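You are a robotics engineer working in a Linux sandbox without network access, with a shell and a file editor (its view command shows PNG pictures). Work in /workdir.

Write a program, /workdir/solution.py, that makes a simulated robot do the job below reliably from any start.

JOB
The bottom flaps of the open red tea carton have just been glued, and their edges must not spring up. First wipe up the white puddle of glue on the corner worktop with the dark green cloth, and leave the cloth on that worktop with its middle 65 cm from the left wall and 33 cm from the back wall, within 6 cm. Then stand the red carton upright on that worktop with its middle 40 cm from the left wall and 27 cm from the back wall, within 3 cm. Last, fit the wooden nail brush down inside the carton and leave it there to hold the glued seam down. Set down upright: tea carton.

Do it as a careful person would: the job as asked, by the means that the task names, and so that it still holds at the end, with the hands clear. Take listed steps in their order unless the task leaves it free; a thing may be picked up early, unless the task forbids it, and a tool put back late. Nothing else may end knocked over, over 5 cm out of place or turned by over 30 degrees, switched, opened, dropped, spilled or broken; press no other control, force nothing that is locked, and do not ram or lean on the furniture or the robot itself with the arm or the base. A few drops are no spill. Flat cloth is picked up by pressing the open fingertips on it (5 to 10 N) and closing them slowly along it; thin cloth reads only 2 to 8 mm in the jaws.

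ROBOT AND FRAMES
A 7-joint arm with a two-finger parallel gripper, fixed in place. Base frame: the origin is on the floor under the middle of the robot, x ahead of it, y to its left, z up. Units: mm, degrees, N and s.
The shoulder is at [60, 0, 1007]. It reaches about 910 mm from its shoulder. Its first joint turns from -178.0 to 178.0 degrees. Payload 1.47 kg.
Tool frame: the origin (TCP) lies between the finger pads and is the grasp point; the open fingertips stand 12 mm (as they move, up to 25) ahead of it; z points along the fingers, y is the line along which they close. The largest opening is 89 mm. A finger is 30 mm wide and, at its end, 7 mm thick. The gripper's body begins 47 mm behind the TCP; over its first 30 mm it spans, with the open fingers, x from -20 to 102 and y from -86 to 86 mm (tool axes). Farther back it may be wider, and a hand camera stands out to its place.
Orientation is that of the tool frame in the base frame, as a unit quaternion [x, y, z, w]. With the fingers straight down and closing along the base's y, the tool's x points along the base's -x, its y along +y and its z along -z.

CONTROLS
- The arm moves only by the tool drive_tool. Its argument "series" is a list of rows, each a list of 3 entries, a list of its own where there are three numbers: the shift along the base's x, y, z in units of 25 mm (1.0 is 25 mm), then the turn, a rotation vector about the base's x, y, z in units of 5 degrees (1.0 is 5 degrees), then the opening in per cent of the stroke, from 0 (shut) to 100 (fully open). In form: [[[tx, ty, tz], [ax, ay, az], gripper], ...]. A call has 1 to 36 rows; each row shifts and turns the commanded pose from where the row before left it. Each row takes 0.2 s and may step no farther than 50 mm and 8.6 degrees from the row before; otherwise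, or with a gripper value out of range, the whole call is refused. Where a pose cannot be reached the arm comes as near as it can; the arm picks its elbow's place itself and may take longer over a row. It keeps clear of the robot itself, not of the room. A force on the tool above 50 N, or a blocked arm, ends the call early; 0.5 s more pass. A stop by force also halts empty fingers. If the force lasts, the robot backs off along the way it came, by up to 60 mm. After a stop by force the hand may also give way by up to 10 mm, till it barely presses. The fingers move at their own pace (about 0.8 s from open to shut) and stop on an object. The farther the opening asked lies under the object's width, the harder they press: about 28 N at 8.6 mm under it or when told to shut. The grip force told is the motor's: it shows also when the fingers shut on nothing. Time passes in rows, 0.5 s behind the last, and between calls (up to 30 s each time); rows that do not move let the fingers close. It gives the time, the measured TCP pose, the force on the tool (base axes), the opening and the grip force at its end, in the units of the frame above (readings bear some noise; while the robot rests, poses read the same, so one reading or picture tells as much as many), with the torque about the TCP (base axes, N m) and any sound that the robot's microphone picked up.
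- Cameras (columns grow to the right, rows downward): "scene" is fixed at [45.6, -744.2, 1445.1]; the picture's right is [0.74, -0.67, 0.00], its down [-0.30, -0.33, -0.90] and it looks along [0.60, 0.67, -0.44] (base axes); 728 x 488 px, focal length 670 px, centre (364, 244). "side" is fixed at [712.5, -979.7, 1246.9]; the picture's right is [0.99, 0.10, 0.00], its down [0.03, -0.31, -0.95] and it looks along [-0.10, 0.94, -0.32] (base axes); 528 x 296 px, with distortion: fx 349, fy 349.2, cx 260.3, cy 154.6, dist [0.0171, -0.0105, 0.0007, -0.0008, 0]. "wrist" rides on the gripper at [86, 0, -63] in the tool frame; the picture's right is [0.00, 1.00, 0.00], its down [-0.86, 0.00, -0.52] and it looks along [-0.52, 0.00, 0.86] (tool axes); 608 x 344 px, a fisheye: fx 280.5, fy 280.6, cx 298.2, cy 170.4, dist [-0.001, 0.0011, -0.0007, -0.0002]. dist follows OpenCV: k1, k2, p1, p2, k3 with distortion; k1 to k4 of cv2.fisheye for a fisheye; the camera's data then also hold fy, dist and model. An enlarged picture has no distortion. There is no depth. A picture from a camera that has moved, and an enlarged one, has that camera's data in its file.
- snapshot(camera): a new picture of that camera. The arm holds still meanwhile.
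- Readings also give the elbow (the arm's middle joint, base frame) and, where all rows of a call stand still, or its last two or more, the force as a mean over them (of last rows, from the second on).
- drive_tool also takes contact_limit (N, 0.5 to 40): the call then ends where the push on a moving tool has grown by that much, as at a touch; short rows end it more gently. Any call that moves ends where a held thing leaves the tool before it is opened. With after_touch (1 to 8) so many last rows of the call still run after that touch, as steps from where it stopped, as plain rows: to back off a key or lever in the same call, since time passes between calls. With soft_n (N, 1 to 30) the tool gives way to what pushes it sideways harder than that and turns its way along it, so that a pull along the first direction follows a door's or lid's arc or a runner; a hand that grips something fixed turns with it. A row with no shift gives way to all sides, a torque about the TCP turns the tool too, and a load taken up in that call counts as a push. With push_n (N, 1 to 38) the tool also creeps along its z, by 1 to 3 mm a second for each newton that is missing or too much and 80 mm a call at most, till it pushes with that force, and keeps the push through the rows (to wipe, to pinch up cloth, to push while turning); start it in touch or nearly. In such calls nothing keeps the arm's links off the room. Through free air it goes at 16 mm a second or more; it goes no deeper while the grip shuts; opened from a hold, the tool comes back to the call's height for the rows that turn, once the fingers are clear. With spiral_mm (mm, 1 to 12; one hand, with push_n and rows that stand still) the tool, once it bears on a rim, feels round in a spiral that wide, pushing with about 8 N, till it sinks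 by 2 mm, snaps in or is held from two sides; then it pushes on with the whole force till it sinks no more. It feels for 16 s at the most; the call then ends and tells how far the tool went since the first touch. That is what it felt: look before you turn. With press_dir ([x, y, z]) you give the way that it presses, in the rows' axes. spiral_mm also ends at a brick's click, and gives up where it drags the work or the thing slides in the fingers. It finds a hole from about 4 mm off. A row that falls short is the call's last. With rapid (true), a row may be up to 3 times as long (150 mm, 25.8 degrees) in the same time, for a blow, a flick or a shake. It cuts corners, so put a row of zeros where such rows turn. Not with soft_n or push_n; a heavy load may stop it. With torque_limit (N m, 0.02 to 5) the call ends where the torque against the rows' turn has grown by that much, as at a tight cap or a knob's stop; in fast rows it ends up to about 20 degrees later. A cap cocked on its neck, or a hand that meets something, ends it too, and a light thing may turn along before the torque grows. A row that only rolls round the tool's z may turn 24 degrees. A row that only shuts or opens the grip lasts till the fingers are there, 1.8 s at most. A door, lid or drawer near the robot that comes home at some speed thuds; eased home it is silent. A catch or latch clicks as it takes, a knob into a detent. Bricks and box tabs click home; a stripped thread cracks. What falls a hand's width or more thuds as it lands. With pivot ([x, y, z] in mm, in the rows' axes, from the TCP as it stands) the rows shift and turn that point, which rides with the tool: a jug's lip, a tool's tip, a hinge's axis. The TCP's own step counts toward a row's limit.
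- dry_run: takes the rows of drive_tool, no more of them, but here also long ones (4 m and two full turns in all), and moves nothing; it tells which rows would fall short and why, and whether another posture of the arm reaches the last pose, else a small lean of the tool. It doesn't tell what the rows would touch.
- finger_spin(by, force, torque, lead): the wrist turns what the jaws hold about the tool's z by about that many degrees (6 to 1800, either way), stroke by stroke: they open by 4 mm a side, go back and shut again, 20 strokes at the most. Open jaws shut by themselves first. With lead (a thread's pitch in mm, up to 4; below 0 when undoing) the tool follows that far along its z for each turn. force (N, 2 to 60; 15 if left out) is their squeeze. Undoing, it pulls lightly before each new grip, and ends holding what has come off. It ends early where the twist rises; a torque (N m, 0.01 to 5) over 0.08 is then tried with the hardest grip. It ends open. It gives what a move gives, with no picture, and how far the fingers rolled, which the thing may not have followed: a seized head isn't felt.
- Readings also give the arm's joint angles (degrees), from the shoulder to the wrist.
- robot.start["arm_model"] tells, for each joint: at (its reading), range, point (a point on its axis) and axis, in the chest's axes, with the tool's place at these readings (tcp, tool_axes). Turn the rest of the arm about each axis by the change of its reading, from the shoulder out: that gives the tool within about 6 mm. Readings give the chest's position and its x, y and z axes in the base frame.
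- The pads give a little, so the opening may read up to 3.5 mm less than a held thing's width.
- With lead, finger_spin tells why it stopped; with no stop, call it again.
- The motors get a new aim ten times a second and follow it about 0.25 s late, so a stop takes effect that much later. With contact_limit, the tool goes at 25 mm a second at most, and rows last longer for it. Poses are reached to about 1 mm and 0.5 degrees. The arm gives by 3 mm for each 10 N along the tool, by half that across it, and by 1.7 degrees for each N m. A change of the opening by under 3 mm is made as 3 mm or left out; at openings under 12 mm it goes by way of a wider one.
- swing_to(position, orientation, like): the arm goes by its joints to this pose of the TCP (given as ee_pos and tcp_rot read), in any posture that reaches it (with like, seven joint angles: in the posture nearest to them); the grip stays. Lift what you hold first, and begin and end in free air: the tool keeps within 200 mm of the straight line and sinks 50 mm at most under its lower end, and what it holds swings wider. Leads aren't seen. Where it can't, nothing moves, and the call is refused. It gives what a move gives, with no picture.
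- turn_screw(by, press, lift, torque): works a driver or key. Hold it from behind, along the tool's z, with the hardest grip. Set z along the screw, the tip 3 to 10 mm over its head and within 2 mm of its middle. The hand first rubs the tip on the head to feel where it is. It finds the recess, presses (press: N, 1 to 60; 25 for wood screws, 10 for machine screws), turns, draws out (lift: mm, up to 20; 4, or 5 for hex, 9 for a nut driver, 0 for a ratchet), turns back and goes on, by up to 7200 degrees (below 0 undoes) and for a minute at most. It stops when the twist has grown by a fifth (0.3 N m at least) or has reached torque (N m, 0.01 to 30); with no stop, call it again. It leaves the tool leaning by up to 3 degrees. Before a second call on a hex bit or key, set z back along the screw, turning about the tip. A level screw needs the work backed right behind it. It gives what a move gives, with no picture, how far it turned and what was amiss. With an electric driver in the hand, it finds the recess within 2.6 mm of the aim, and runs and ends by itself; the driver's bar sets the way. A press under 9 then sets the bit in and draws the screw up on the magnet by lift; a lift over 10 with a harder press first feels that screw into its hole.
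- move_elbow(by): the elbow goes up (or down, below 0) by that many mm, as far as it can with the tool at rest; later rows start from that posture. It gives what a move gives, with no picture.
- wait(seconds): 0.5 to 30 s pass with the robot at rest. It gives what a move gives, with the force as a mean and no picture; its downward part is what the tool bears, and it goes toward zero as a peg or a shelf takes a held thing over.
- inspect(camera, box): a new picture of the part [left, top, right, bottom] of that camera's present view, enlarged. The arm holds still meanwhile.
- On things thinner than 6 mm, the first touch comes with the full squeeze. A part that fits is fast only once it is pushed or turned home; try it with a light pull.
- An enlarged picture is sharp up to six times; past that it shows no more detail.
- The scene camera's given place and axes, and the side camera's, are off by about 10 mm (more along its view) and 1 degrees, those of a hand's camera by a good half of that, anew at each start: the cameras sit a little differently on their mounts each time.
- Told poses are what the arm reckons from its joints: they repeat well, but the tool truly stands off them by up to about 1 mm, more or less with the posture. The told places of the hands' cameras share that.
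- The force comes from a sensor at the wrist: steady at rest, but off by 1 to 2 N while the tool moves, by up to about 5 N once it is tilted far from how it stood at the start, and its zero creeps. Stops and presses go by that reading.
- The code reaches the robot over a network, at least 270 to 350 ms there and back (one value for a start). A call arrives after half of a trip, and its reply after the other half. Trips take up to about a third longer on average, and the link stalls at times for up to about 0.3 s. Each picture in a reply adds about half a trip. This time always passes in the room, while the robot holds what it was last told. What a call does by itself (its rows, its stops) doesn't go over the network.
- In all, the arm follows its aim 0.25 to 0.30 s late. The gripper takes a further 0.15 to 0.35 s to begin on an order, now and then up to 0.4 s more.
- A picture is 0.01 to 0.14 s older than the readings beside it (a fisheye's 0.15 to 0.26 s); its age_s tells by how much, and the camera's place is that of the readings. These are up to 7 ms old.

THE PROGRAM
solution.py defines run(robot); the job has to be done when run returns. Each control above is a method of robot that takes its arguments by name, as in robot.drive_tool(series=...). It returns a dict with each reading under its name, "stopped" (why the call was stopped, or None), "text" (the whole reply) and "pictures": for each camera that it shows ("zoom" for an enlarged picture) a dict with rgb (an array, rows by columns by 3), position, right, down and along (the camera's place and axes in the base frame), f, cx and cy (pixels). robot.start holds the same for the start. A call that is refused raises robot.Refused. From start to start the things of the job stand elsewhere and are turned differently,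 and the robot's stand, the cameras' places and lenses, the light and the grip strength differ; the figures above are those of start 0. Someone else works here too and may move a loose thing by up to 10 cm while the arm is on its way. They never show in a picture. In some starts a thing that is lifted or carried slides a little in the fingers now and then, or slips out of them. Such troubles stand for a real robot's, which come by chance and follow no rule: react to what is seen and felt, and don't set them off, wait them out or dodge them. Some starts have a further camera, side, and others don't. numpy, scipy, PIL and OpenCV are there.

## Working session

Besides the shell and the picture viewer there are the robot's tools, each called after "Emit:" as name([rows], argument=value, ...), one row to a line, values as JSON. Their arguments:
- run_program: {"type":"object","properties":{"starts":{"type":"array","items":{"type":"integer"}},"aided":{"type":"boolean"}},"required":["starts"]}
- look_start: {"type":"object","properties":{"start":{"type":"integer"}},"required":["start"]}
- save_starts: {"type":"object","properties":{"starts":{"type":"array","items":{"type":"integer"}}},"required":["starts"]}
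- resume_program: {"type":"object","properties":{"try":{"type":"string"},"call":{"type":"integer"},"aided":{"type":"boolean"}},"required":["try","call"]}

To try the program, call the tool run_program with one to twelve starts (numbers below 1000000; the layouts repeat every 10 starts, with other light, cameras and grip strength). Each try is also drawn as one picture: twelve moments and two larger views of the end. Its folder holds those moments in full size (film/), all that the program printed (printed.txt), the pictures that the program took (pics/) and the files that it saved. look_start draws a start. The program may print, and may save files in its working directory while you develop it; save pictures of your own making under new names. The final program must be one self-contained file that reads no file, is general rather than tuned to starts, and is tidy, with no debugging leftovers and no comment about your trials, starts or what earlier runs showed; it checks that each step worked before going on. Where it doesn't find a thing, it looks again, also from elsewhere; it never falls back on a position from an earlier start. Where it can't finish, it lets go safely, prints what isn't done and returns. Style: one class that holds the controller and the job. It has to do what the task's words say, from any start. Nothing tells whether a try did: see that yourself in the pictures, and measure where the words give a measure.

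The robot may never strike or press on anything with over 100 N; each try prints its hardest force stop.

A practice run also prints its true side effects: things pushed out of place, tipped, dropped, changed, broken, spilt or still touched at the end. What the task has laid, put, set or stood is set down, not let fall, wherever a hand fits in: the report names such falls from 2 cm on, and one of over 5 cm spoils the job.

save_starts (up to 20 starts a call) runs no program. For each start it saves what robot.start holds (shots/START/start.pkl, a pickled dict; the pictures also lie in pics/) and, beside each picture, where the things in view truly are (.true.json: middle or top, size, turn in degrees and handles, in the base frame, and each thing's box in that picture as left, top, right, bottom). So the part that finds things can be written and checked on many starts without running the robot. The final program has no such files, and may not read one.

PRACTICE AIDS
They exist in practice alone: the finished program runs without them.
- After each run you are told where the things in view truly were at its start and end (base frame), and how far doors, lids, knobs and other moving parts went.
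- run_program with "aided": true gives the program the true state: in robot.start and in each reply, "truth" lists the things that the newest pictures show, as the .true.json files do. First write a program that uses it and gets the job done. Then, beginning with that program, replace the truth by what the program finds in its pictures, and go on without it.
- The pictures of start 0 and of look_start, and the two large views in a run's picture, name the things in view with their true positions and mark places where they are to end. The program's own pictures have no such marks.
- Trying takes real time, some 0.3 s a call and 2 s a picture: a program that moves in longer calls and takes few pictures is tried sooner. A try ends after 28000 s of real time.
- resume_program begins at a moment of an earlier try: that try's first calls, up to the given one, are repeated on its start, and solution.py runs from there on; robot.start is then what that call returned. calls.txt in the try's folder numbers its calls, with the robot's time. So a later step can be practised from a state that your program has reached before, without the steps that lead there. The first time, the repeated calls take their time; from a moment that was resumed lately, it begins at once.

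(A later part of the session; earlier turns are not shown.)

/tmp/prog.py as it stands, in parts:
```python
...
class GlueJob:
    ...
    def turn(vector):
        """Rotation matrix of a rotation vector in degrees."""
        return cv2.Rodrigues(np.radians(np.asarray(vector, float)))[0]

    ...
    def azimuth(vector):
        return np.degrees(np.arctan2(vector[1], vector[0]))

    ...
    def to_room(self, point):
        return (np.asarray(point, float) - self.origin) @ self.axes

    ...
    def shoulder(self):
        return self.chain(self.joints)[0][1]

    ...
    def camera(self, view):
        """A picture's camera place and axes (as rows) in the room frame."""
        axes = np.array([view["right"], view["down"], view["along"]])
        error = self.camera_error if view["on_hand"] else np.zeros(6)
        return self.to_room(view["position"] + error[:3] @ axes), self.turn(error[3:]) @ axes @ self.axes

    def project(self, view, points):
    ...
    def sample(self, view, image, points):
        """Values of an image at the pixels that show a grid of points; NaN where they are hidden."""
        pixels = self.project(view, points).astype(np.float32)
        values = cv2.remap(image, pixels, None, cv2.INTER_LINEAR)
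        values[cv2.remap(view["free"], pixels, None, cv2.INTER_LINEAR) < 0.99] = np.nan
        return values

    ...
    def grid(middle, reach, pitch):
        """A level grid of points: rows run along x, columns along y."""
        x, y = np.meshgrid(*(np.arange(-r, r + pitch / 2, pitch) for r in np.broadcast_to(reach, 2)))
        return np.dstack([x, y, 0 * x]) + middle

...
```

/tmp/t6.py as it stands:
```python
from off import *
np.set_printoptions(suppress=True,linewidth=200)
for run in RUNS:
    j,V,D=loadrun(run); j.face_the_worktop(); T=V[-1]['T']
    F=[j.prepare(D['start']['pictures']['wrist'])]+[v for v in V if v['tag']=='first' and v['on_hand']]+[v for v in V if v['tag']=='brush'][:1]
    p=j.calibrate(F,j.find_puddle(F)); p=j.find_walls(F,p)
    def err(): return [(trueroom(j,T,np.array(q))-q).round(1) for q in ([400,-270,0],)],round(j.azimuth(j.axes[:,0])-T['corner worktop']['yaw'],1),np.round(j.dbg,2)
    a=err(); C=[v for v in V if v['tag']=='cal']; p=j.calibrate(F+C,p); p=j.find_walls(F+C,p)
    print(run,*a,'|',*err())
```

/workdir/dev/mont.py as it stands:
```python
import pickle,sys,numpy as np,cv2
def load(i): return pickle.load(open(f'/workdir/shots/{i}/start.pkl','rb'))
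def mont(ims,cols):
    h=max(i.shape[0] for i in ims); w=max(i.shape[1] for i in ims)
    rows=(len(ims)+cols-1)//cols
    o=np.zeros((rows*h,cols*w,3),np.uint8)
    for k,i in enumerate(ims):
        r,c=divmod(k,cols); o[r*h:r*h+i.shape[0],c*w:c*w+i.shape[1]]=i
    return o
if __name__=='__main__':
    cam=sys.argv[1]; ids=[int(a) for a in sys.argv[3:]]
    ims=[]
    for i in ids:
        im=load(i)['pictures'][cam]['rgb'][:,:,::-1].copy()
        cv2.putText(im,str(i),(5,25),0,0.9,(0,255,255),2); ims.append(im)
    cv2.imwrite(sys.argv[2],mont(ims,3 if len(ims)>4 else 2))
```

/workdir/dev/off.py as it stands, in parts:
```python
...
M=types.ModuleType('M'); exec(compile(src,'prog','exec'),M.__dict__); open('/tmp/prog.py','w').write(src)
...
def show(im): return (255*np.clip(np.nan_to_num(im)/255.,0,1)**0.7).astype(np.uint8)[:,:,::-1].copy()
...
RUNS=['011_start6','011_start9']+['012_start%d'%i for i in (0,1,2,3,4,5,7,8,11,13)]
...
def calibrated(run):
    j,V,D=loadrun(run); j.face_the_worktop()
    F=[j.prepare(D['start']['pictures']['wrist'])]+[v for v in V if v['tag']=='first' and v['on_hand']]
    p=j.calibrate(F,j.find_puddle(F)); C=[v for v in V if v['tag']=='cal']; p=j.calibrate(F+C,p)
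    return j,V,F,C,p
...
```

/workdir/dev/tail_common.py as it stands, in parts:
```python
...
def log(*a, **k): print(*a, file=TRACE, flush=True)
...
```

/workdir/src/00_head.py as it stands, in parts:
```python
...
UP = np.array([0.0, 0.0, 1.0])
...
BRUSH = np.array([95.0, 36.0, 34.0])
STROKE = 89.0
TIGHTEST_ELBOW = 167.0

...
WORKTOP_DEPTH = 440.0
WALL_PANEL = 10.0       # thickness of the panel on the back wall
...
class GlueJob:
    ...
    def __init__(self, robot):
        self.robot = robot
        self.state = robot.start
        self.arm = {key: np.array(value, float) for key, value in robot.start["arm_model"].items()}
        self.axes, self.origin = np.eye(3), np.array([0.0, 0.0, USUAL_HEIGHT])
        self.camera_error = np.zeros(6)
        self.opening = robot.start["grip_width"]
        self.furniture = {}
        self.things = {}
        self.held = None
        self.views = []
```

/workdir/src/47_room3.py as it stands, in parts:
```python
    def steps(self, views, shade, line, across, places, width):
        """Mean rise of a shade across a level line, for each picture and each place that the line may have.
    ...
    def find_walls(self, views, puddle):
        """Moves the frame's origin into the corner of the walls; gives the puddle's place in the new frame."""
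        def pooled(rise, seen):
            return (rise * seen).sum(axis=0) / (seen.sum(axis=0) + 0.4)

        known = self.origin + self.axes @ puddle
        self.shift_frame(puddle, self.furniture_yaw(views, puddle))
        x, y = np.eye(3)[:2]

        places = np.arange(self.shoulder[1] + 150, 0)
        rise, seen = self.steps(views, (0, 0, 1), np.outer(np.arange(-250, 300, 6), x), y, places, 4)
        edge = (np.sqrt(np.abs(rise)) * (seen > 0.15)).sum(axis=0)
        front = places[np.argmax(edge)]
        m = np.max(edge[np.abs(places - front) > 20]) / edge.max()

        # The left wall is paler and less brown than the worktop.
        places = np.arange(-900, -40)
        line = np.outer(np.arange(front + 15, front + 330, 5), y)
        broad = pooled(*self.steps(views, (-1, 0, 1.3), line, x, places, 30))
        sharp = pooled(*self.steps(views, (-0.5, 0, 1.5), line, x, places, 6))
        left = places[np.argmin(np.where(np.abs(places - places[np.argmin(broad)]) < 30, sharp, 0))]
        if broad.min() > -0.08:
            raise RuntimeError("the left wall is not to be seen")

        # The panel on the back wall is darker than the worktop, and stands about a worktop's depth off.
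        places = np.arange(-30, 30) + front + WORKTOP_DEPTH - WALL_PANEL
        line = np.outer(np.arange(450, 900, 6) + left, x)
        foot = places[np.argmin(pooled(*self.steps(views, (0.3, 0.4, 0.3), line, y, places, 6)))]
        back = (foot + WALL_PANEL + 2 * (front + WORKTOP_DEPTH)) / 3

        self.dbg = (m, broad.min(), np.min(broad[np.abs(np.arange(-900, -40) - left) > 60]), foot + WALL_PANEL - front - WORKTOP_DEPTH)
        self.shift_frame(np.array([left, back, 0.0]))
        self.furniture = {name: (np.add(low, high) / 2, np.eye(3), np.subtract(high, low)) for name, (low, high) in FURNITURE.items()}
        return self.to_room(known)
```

```bash
cd /workdir && python - <<'EOF'
s=open('src/47_room3.py').read()
a=s.index("        places = np.arange(self.shoulder[1] + 150, 0)"); b=s.index("        # The left wall is paler")
s=s[:a]+'''        # The front edge shows in every picture; a worktop's depth behind it the darker wall panel begins.
        places = np.arange(self.shoulder[1] + 150, 0)
        rise, seen = self.steps(views, (0, 0, 1), np.outer(np.arange(-250, 300, 6), x), y, places, 4)
        edge = (np.sqrt(np.abs(rise)) * (seen > 0.15)).sum(axis=0)
        line = np.outer(np.arange(0, 450, 6), x)
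        foot = -pooled(*self.steps(views, (0.3, 0.4, 0.3), line, y, places + WORKTOP_DEPTH - WALL_PANEL, 6))
        both = edge / edge.max() + 0.6 * ndimage.maximum_filter1d(foot, 21) / foot.max()
        front = places[np.argmax(both)]
        m = np.max(both[np.abs(places - front) > 20]) / both.max()
        ff = places[np.argmax(np.where(np.abs(places - front) < 25, foot, 0))]
        back = (2 * front + ff) / 3 + WORKTOP_DEPTH

'''+s[b:]
a=s.index("        # The panel on the back wall"); b=s.index("        self.dbg")
s=s[:a]+s[b:]
s=s.replace("foot + WALL_PANEL - front - WORKTOP_DEPTH)","ff - front)")
open('src/47_room3.py','w').write(s)
EOF
dev/py /tmp/t6.py
cat > src/50_things.py <<'EOF'
    # ------------------------------------------------------------------ finding the loose things

    @staticmethod
    def ramp(values, low, high):
        return np.clip((values - low) / (high - low), 0, 1)

    def tint(self, log):
        """How yellow-brown log colours are, much the same in light and in shade."""
        return log[..., 0] - log[..., 2] + 0.12 * log.mean(axis=-1)

    def likeness(self, view, name):
        """For each pixel, from 0 to 1, how much it looks like the carton's red or the brush's wood."""
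        if name not in view:
            red, green, blue = np.moveaxis(np.exp(view["log"]), -1, 0)
            hue = (green - blue) / np.maximum(red - blue, 3)
            if name == "carton":
                image = self.ramp(1 - green / red, 0.24, 0.42) * self.ramp(hue, 0.25, 0.16)
                image = cv2.morphologyEx(image, cv2.MORPH_CLOSE, np.ones((5, 5)))
            else:
                worktop = self.tint(self.sample(view, view["log"], self.grid(np.array([420, -280, 0]), (400, 130), 8)))
                above = self.tint(view["log"]) - np.nanmedian(worktop)
                image = self.ramp(above, 0.14, 0.3) * self.ramp(hue, 0.4, 0.5) * self.ramp(hue, 1.1, 0.9) * self.ramp(above, 1.1, 0.9)
            view[name] = (image * view["free"]).astype(np.float32)
        return view[name]

    @staticmethod
    def surface(rings, pitch):
        """Points and area normals of the walls through some level rectangles (half length, half width, height)."""
        corners = np.array([(1, -1, 1), (1, 1, 1), (-1, 1, 1), (-1, -1, 1), (1, -1, 1)])
        points, normals = [], []
        for low, high in zip(rings, rings[1:]):
            for (a, b), (d, c) in zip(zip(corners * low, corners[1:] * low), zip(corners * high, corners[1:] * high)):
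                counts = [max(1, round(np.linalg.norm(side) / pitch)) for side in (b - a, d - a)]
                for s, t in itertools.product(*((np.arange(count) + 0.5) / count for count in counts)):
                    points.append((1 - t) * (a + s * (b - a)) + t * (d + s * (c - d)))
                    normals.append(np.cross((1 - t) * (b - a) + t * (c - d), (1 - s) * (d - a) + s * (c - b)) / np.prod(counts))
        return np.array(points), np.array(normals)

    def skin(self, name):
        """The part of a thing's surface that has its colour, about the thing's middle."""
        if name not in self.skins:
            if name == "carton":
                points, normals = self.surface(CARTON_RINGS, 3.5)
                red = (np.abs(normals[:, 1]) > np.abs(normals[:, 0])) | (points[:, 2] > 8)
                self.skins[name] = points[red], normals[red]
            else:
                self.skins[name] = self.surface(BRUSH_RINGS, 2.5)
        return self.skins[name]

    def cover(self, view, name, middle, rotation, blur=0.7, every=1):
        """How many pixels a thing would fill in a picture, and how many of these have its colour."""
        if (name, blur) not in view:
            view[name, blur] = np.dstack([cv2.GaussianBlur(image, (0, 0), blur) for image in (view["free"], self.likeness(view, name))])
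        points, normals = (part[::every] for part in self.skin(name))
        points = middle + points @ rotation.T
        sight = self.camera(view)[0] - points
        sizes = np.einsum("ij,ij->i", normals @ rotation.T, sight) / np.linalg.norm(sight, axis=1) ** 3
        facing = sizes > 0
        if not facing.any():
            return np.zeros(2)
        pixels = self.project(view, points[facing])[None].astype(np.float32)
        return every * view["f"] ** 2 * sizes[facing] @ cv2.remap(view[name, blur], pixels, None, cv2.INTER_LINEAR)[0]

    def settle(self, views, name, place, start, blur=0.7, every=1, step=4.0):
        """Tunes the numbers of a placing, place(numbers) -> (middle, rotation), to the pictures; gives score and numbers."""
        def cost(numbers):
            filled, coloured = sum(self.cover(view, name, *place(numbers), blur, every) for view in views)
            return 0.45 * filled - coloured

        simplex = np.vstack([start, start + step * np.eye(len(start))])
        fit = minimize(cost, start, method="Nelder-Mead", options={"initial_simplex": simplex, "xatol": step / 15, "fatol": np.inf})
        return -fit.fun, fit.x

EOF
python - <<'EOF'
s=open('/workdir/src/00_head.py').read()
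s=s.replace("STROKE = 89.0\n","""# Level rectangles (half length, half width, height over the middle) of the carton's walls and the brush's back.
CARTON_RINGS = np.array([(70, 33, -39), (70, 33, 11), (65, 28, 38)], float)
BRUSH_RINGS = np.array([(0.1, 0.1, 0), (46, 17, 0), (47, 18, 12), (43, 15, 17), (0.1, 0.1, 17)], float)
STROKE = 89.0
""").replace("        self.held = None\n","        self.skins = {}\n        self.held = None\n")
open('/workdir/src/00_head.py','w').write(s)
EOF
cat >> dev/off.py <<'EOF'
def full(run):
    j,V,F,C,p=calibrated(run); B=[v for v in V if v['tag']=='brush'][:1]; p=j.find_walls(F+C+B,p); return j,V,F,C,p
def tp(j,v,n):
    t=v['T'][{'carton':'tea box','brush':'nail brush'}[n]]; return j.to_room(t['centre']),t['yaw']-j.azimuth(j.axes[:,0])
EOF
cat > /tmp/t7.py <<'EOF'
from off import *
np.set_printoptions(suppress=True,linewidth=200)
ims=[]
for run in RUNS:
    j,V,F,C,p=full(run); out=[]
    for n,tags in (('carton',('carton','cartonpre')),('brush',('brush',))):
        for k,v in enumerate([v for v in V if v['tag'] in tags]):
            c,y=tp(j,v,n); h={'carton':39,'brush':17}[n]
            pl=lambda x:(np.array([x[0],x[1],h]),j.turn(x[2]*UP))
            s,x=j.settle([v],n,pl,np.array([c[0]+3,c[1]-3,y+2])); a,b=j.cover(v,n,*pl(x))
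            out.append('%s %.2f'%((x-[c[0],c[1],y]).round().astype(int),b/a))
            if k==0:
                u=j.project(v,c).astype(int); im=show(v['rgb']); L=np.dstack([j.likeness(v,n)*255]*3).astype(np.uint8)
                cr=lambda im:cv2.getRectSubPix(im,(220,170),(float(u[0]),float(u[1])))
                ims+=[cr(im),cr(L)]
    print(run,*out,sep=' | ')
cv2.imwrite('/workdir/view/a.png',mont(ims,8))
EOF
dev/py /tmp/t7.py
```

```text
011_start6 [array([ 7.1, -1.1,  5. ])] -0.3 [  0.75  -0.25  -0.1  -12.  ] | [array([-2.4,  3.7, -1. ])] -0.1 [ 0.44 -0.25 -0.08 -2.  ]
011_start9 [array([-0.8, -3.5,  5.7])] -0.5 [ 0.63 -0.31 -0.07 -6.  ] | [array([-3.7,  2.5, -0.9])] -0.0 [ 0.54 -0.31 -0.09 -5.  ]
012_start0 [array([-0.5,  1. ,  0.9])] 0.2 [ 0.55 -0.28 -0.08  0.  ] | [array([ 0.3,  4. , -0.3])] -0.0 [ 0.55 -0.28 -0.13 -6.  ]
012_start1 [array([-1.7,  1.8, -1.2])] 0.2 [ 0.59 -0.3  -0.06  2.  ] | [array([0.1, 0.4, 0.2])] 0.2 [ 0.54 -0.3  -0.06 -2.  ]
012_start2 [array([-2. ,  1.7, -0. ])] 0.2 [ 0.58 -0.3  -0.06 -2.  ] | [array([-1.7,  2.4, -0.5])] 0.1 [ 0.58 -0.3  -0.07 -3.  ]
012_start3 [array([  2.8, -11.1,   5.1])] 0.3 [ 0.68 -0.24 -0.05  5.  ] | [array([-2.8,  0.3, -0.5])] 0.1 [ 0.64 -0.25 -0.08 -3.  ]
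012_start4 [array([-1.8, -1.5,  2.5])] -0.4 [ 0.49 -0.25 -0.08 -2.  ] | [array([-3.3,  0.6, -1.5])] 0.0 [ 0.47 -0.26 -0.08  1.  ]
012_start5 [array([-2.3,  0.5, -2. ])] -0.0 [ 0.55 -0.31 -0.07 -3.  ] | [array([-3. ,  0.1, -2.4])] -0.1 [ 0.51 -0.31 -0.06 -4.  ]
012_start7 [array([-1.5, -2.3,  0.2])] -0.1 [ 0.67 -0.27 -0.05 -1.  ] | [array([-0.4,  0.2, -1.1])] -0.2 [ 0.62 -0.27 -0.08 -3.  ]
012_start8 [array([-2.4,  1.4, -0. ])] 0.0 [ 0.65 -0.24 -0.09  1.  ] | [array([-1.7,  1.7, -0.5])] 0.0 [ 0.56 -0.24 -0.09 -1.  ]
012_start11 [array([-2.7,  3.2, -3.9])] 0.2 [ 0.7  -0.31 -0.05  3.  ] | [array([-0.8,  1. , -0.3])] -0.1 [ 0.71 -0.31 -0.05 -4.  ]
012_start13 [array([ 0.8,  0.5, -0.2])] 0.4 [ 0.71 -0.32 -0.04 -2.  ] | [array([1.4, 1.9, 0.4])] 0.2 [ 0.68 -0.31 -0.08 -7.  ]
011_start6 | [-2  6 -1] 0.86 | [-3  5  0] 0.80 | [-3 -1 -1] 0.86 | [-2  1  0] 0.98 | [-1  1  1] 0.98
011_start9 | [-2  5  0] 0.88 | [-2  4  0] 0.82 | [-3  4 -4] 0.94 | [ 0 -2 -2] 0.55 | [ 1  1 -3] 0.41
012_start0 | [0 5 0] 0.91 | [0 4 0] 0.90 | [ 0  4 -3] 0.78 | [ 1 -1  0] 0.97 | [2 0 0] 0.97
012_start1 | [-1  3  0] 0.88 | [-1  1  0] 0.83 | [-1 -3 -1] 0.64 | [ 0 -1  1] 0.96 | [ 1 -1  1] 0.98
012_start2 | [-2  5  0] 0.89 | [-2  4  0] 0.90 | [2 3 1] 0.77 | [0 1 0] 0.98 | [1 1 0] 0.98
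012_start3 | [-2  4 -1] 0.89 | [-2  3  0] 0.87 | [33 -8 14] nan | [ 0 -2  0] 0.87 | [ 0 -3  0] 0.85
012_start4 | [0 5 0] 0.88 | [-1  3  0] 0.80 | [ 0 -2 -1] 0.56 | [0 1 0] 0.97 | [ 1  0 -1] 0.97
012_start5 | [-1  5  0] 0.88 | [-2  3  0] 0.87 | [ 0 -2  0] 0.53 | [0 0 0] 0.98 | [-1  0  0] 0.98
012_start7 | [-1  5  0] 0.88 | [-2  3 -1] 0.81 | [-1  1  0] 0.77 | [ 1 -1  0] 0.98 | [ 1 -1 -2] 0.98
012_start8 | [-3  5  0] 0.89 | [-2  3  0] 0.67 | [ 38   4 -11] 0.00 | [-1  1  0] 0.98 | [-1  0 -1] 0.96
012_start11 | [0 5 0] 0.88 | [-1  4  0] 0.88 | [0 3 1] 0.57 | [1 1 1] 0.97 | [1 1 1] 0.97
012_start13 | [0 5 0] 0.89 | [0 4 0] 0.87 | [0 2 1] 0.64 | [ 3 -2  0] 0.86 | [ 2 -2  1] 0.83/tmp/t7.py:11: RuntimeWarning: invalid value encountered in scalar divide
  out.append('%s %.2f'%((x-[c[0],c[1],y]).round().astype(int),b/a))
```

View /workdir/view/a.png

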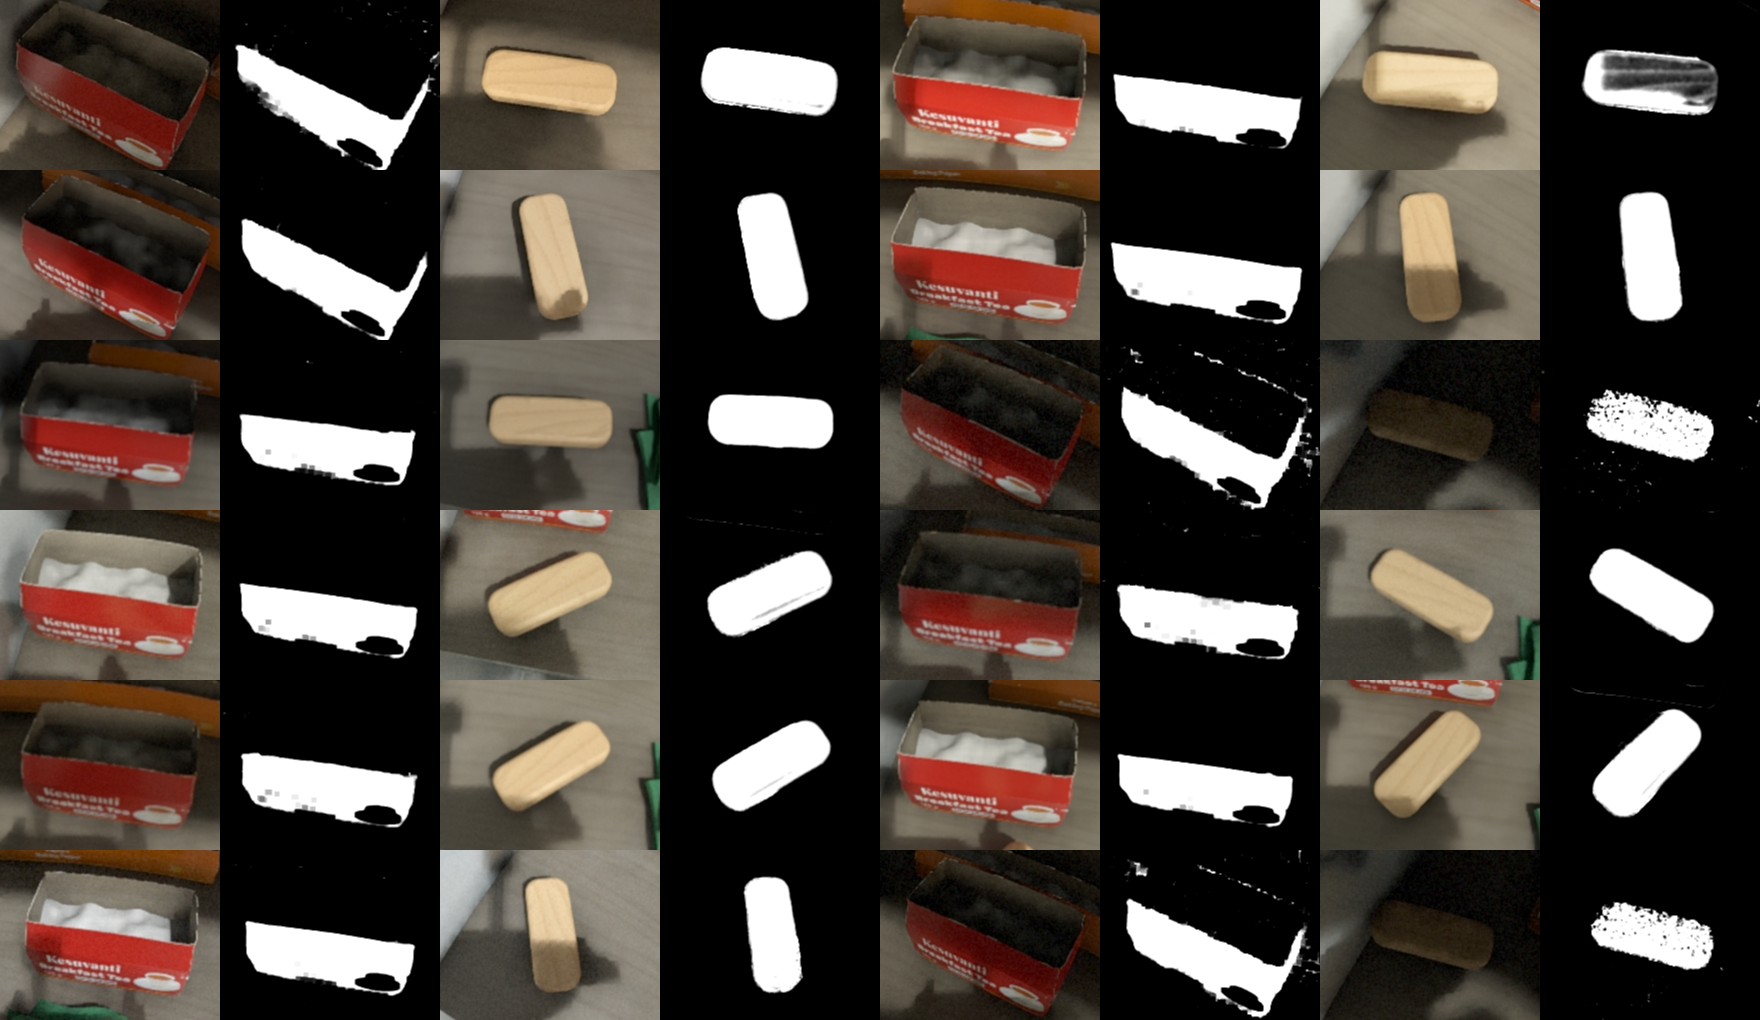

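```bash
cd /workdir && cat > /tmp/t8.py <<'EOF'
from off import *
from scipy.optimize import minimize
np.set_printoptions(suppress=True,linewidth=200)
S=[]; im=np.full((500,900,3),255,np.uint8)
for run in RUNS:
    j,V,F,C,p=full(run)
    for v in V:
        if v['tag'] in('carton','cartonpre') or (v['tag'] in('brush','first') and v['on_hand']):
            c,y=tp(j,v,'carton'); c[2]=39
            if j.cover(v,'carton',c,j.turn(y*UP))[0]>500: S.append((j,v,c,j.turn(y*UP)))
        if v['tag'] in('brush','carton'):
            L=cv2.GaussianBlur(v['log'],(0,0),1.2); c,y=tp(j,v,'brush'); g=j.grid(np.zeros(3),(36,10),4)@j.turn(y*UP).T+[c[0],c[1],34]
            w=j.sample(v,L,j.grid(np.array([420,-280,0]),(400,130),8)); c0=np.nanmedian(j.tint(w))
            gw=np.concatenate([j.grid(np.array([x,-410,0]),(60,12),8) for x in (420,540,660)]+[j.grid(np.array([x,-150,0]),(60,40),8) for x in (470,590)])
            for pts,col in ((gw,(200,100,0)),(g,(0,0,255))):
                a=j.sample(v,L,pts).reshape(-1,3); a=a[np.isfinite(a[:,0])]
                for l,t in zip(a.mean(1),j.tint(a)-c0): cv2.circle(im,(int((l-1.5)*200),int(400-t*500)),1,col)
for t in np.arange(-.1,.8,.1): cv2.line(im,(0,int(400-t*500)),(900,int(400-t*500)),(180,180,180)); cv2.putText(im,'%.1f'%t,(0,int(400-t*500)),0,.4,0)
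for l in np.arange(2,6,.5): cv2.putText(im,'%.1f'%l,(int((l-1.5)*200),490),0,.4,0)
cv2.imwrite('/workdir/view/a.png',im)
print(len(S))
def cost(x):
    rings=np.array([(x[0],x[1],x[2]),(x[3],x[4],x[5]),(x[6],x[7],x[8])]); M.CARTON_RINGS=rings; tot=0; sk=None
    for j,v,c,R in S:
        if sk is None: j.skins={}; sk=j.skin('carton')
        j.skins={'carton':sk}; a,b=j.cover(v,'carton',c,R); tot+=0.45*a-b
    return tot/len(S)
x0=np.array([70,33,-39,70,33,11,65,28,38.]); r=minimize(cost,x0,method='Powell',options=dict(xtol=.05,ftol=1e-4,maxfev=900)); print(cost(x0),r.fun,r.x.round(1))
EOF
dev/py /tmp/t8.py
```

```text
85
-1394.3195876282766 -1755.1916994211788 [ 30.6  30.3 -33.4  69.7  31.5  -0.8  63.1  25.1  41.7]
```

View /workdir/view/a.png

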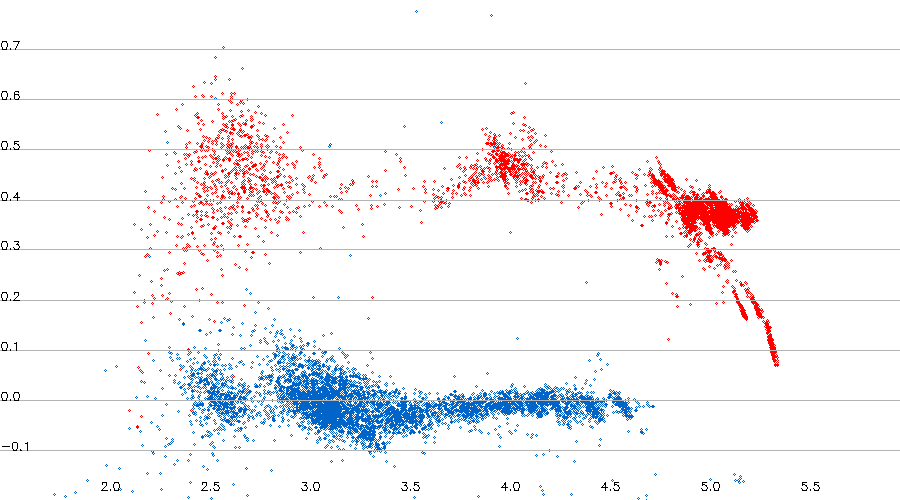

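```bash
cd /workdir && python - <<'EOF'
s=open('src/50_things.py').read()
a=s.index("    def likeness"); b=s.index("    @staticmethod\n    def surface")
s=s[:a]+'''    def likeness(self, view, name):
        """For each pixel, from 0 to 1, how much it looks like the carton's red or the brush's wood."""
        log = cv2.GaussianBlur(view["log"], (0, 0), 0.7 if name == "carton" else 1.1)
        red, green, blue = np.moveaxis(np.exp(log), -1, 0)
        hue = (green - blue) / np.maximum(red - blue, 3)
        if name == "carton":
            image = self.ramp(1 - green / (red - 1), 0.26, 0.46) * self.ramp(hue, 0.25, 0.16)
            solid = cv2.morphologyEx(image, cv2.MORPH_OPEN, np.ones((2, 2)), anchor=(0, 0))
            printed = cv2.morphologyEx(solid, cv2.MORPH_CLOSE, cv2.getStructuringElement(cv2.MORPH_ELLIPSE, (17, 17)))
            image = np.maximum(image, printed * (red > 0.8 * cv2.blur(red, (15, 15))))
        else:
            worktop = self.sample(view, log, self.grid(np.array([420, -280, 0]), (400, 130), 8))
            glare = 1 + 8 * np.maximum(log.mean(axis=2) - 5, 0)
            above = (self.tint(log) - np.nanmedian(self.tint(worktop))) * glare
            image = self.ramp(above, 0.13, 0.29) * self.ramp(hue, 0.38, 0.48) * self.ramp(hue, 1.2, 1.0) * self.ramp(red / blue, 4, 3)
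        return (image * view["free"]).astype(np.float32)

'''+s[b:]
s=s.replace('''            solid = cv2.morphologyEx(image, cv2.MORPH_OPEN, np.ones((2, 2)), anchor=(0, 0))
''','''            solid = cv2.morphologyEx(image, cv2.MORPH_OPEN, np.ones((3, 3)))
''')
open('src/50_things.py','w').write(s)
s=open('/tmp/t8.py').read()
s=s.replace("[(x[0],x[1],x[2]),(x[3],x[4],x[5]),(x[6],x[7],x[8])]","[(x[0],x[1],-39),(x[2],x[3],x[4]),(x[5],x[6],x[7])]").replace("[70,33,-39,70,33,11,65,28,38.]","[70,33,70,33,5,64,26,39.]").replace("method='Powell',options=dict(xtol=.05,ftol=1e-4,maxfev=900)","method='Nelder-Mead',options=dict(initial_simplex=np.vstack([x0,x0+2*np.eye(8)]),maxfev=500)")
open('/tmp/t8.py','w').write(s)
EOF
dev/py /tmp/t8.py
```

```text
85
-1585.766851729004 -1817.4179343191424 [69.1 27.7 69.1 30.2  2.8 63.3 25.3 41.7]
```

```bash
cd /workdir && cat > /tmp/t9.py <<'EOF'
from off import *
A=[[],[],[]]
for run in RUNS:
    j,V,F,C,p=full(run); CV=[v for v in V if v['tag']=='carton']; PV=[v for v in V if v['tag']=='cartonpre']
    for k,v in enumerate([CV[0],CV[1],PV[0]]):
        c,y=tp(j,v,'carton'); g=j.grid(np.zeros(3),(90,50),.4)[::-1]@j.turn(y*UP).T+[c[0],c[1],77]
        a=j.sample(v,v['log'],g); A[k].append(a-np.nanmean(a))
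ims=[]
for k in range(3):
    for m in (np.nanmean(A[k],0),A[k][4],A[k][6]):
        im=np.clip(np.nan_to_num(m)*70+128,0,255).astype(np.uint8)[:,:,::-1].copy()
        for x in (-70,-64,0,64,70):
            for y in (-33,-27,0,27,33): cv2.circle(im,(int((x+90)/.4),int((50-y)/.4)),1,(255,255,0),-1)
        ims.append(im)
cv2.imwrite('/workdir/view/a.png',mont(ims,3))
EOF
dev/py /tmp/t9.py 2>/dev/null
```

```text
(no output)
```

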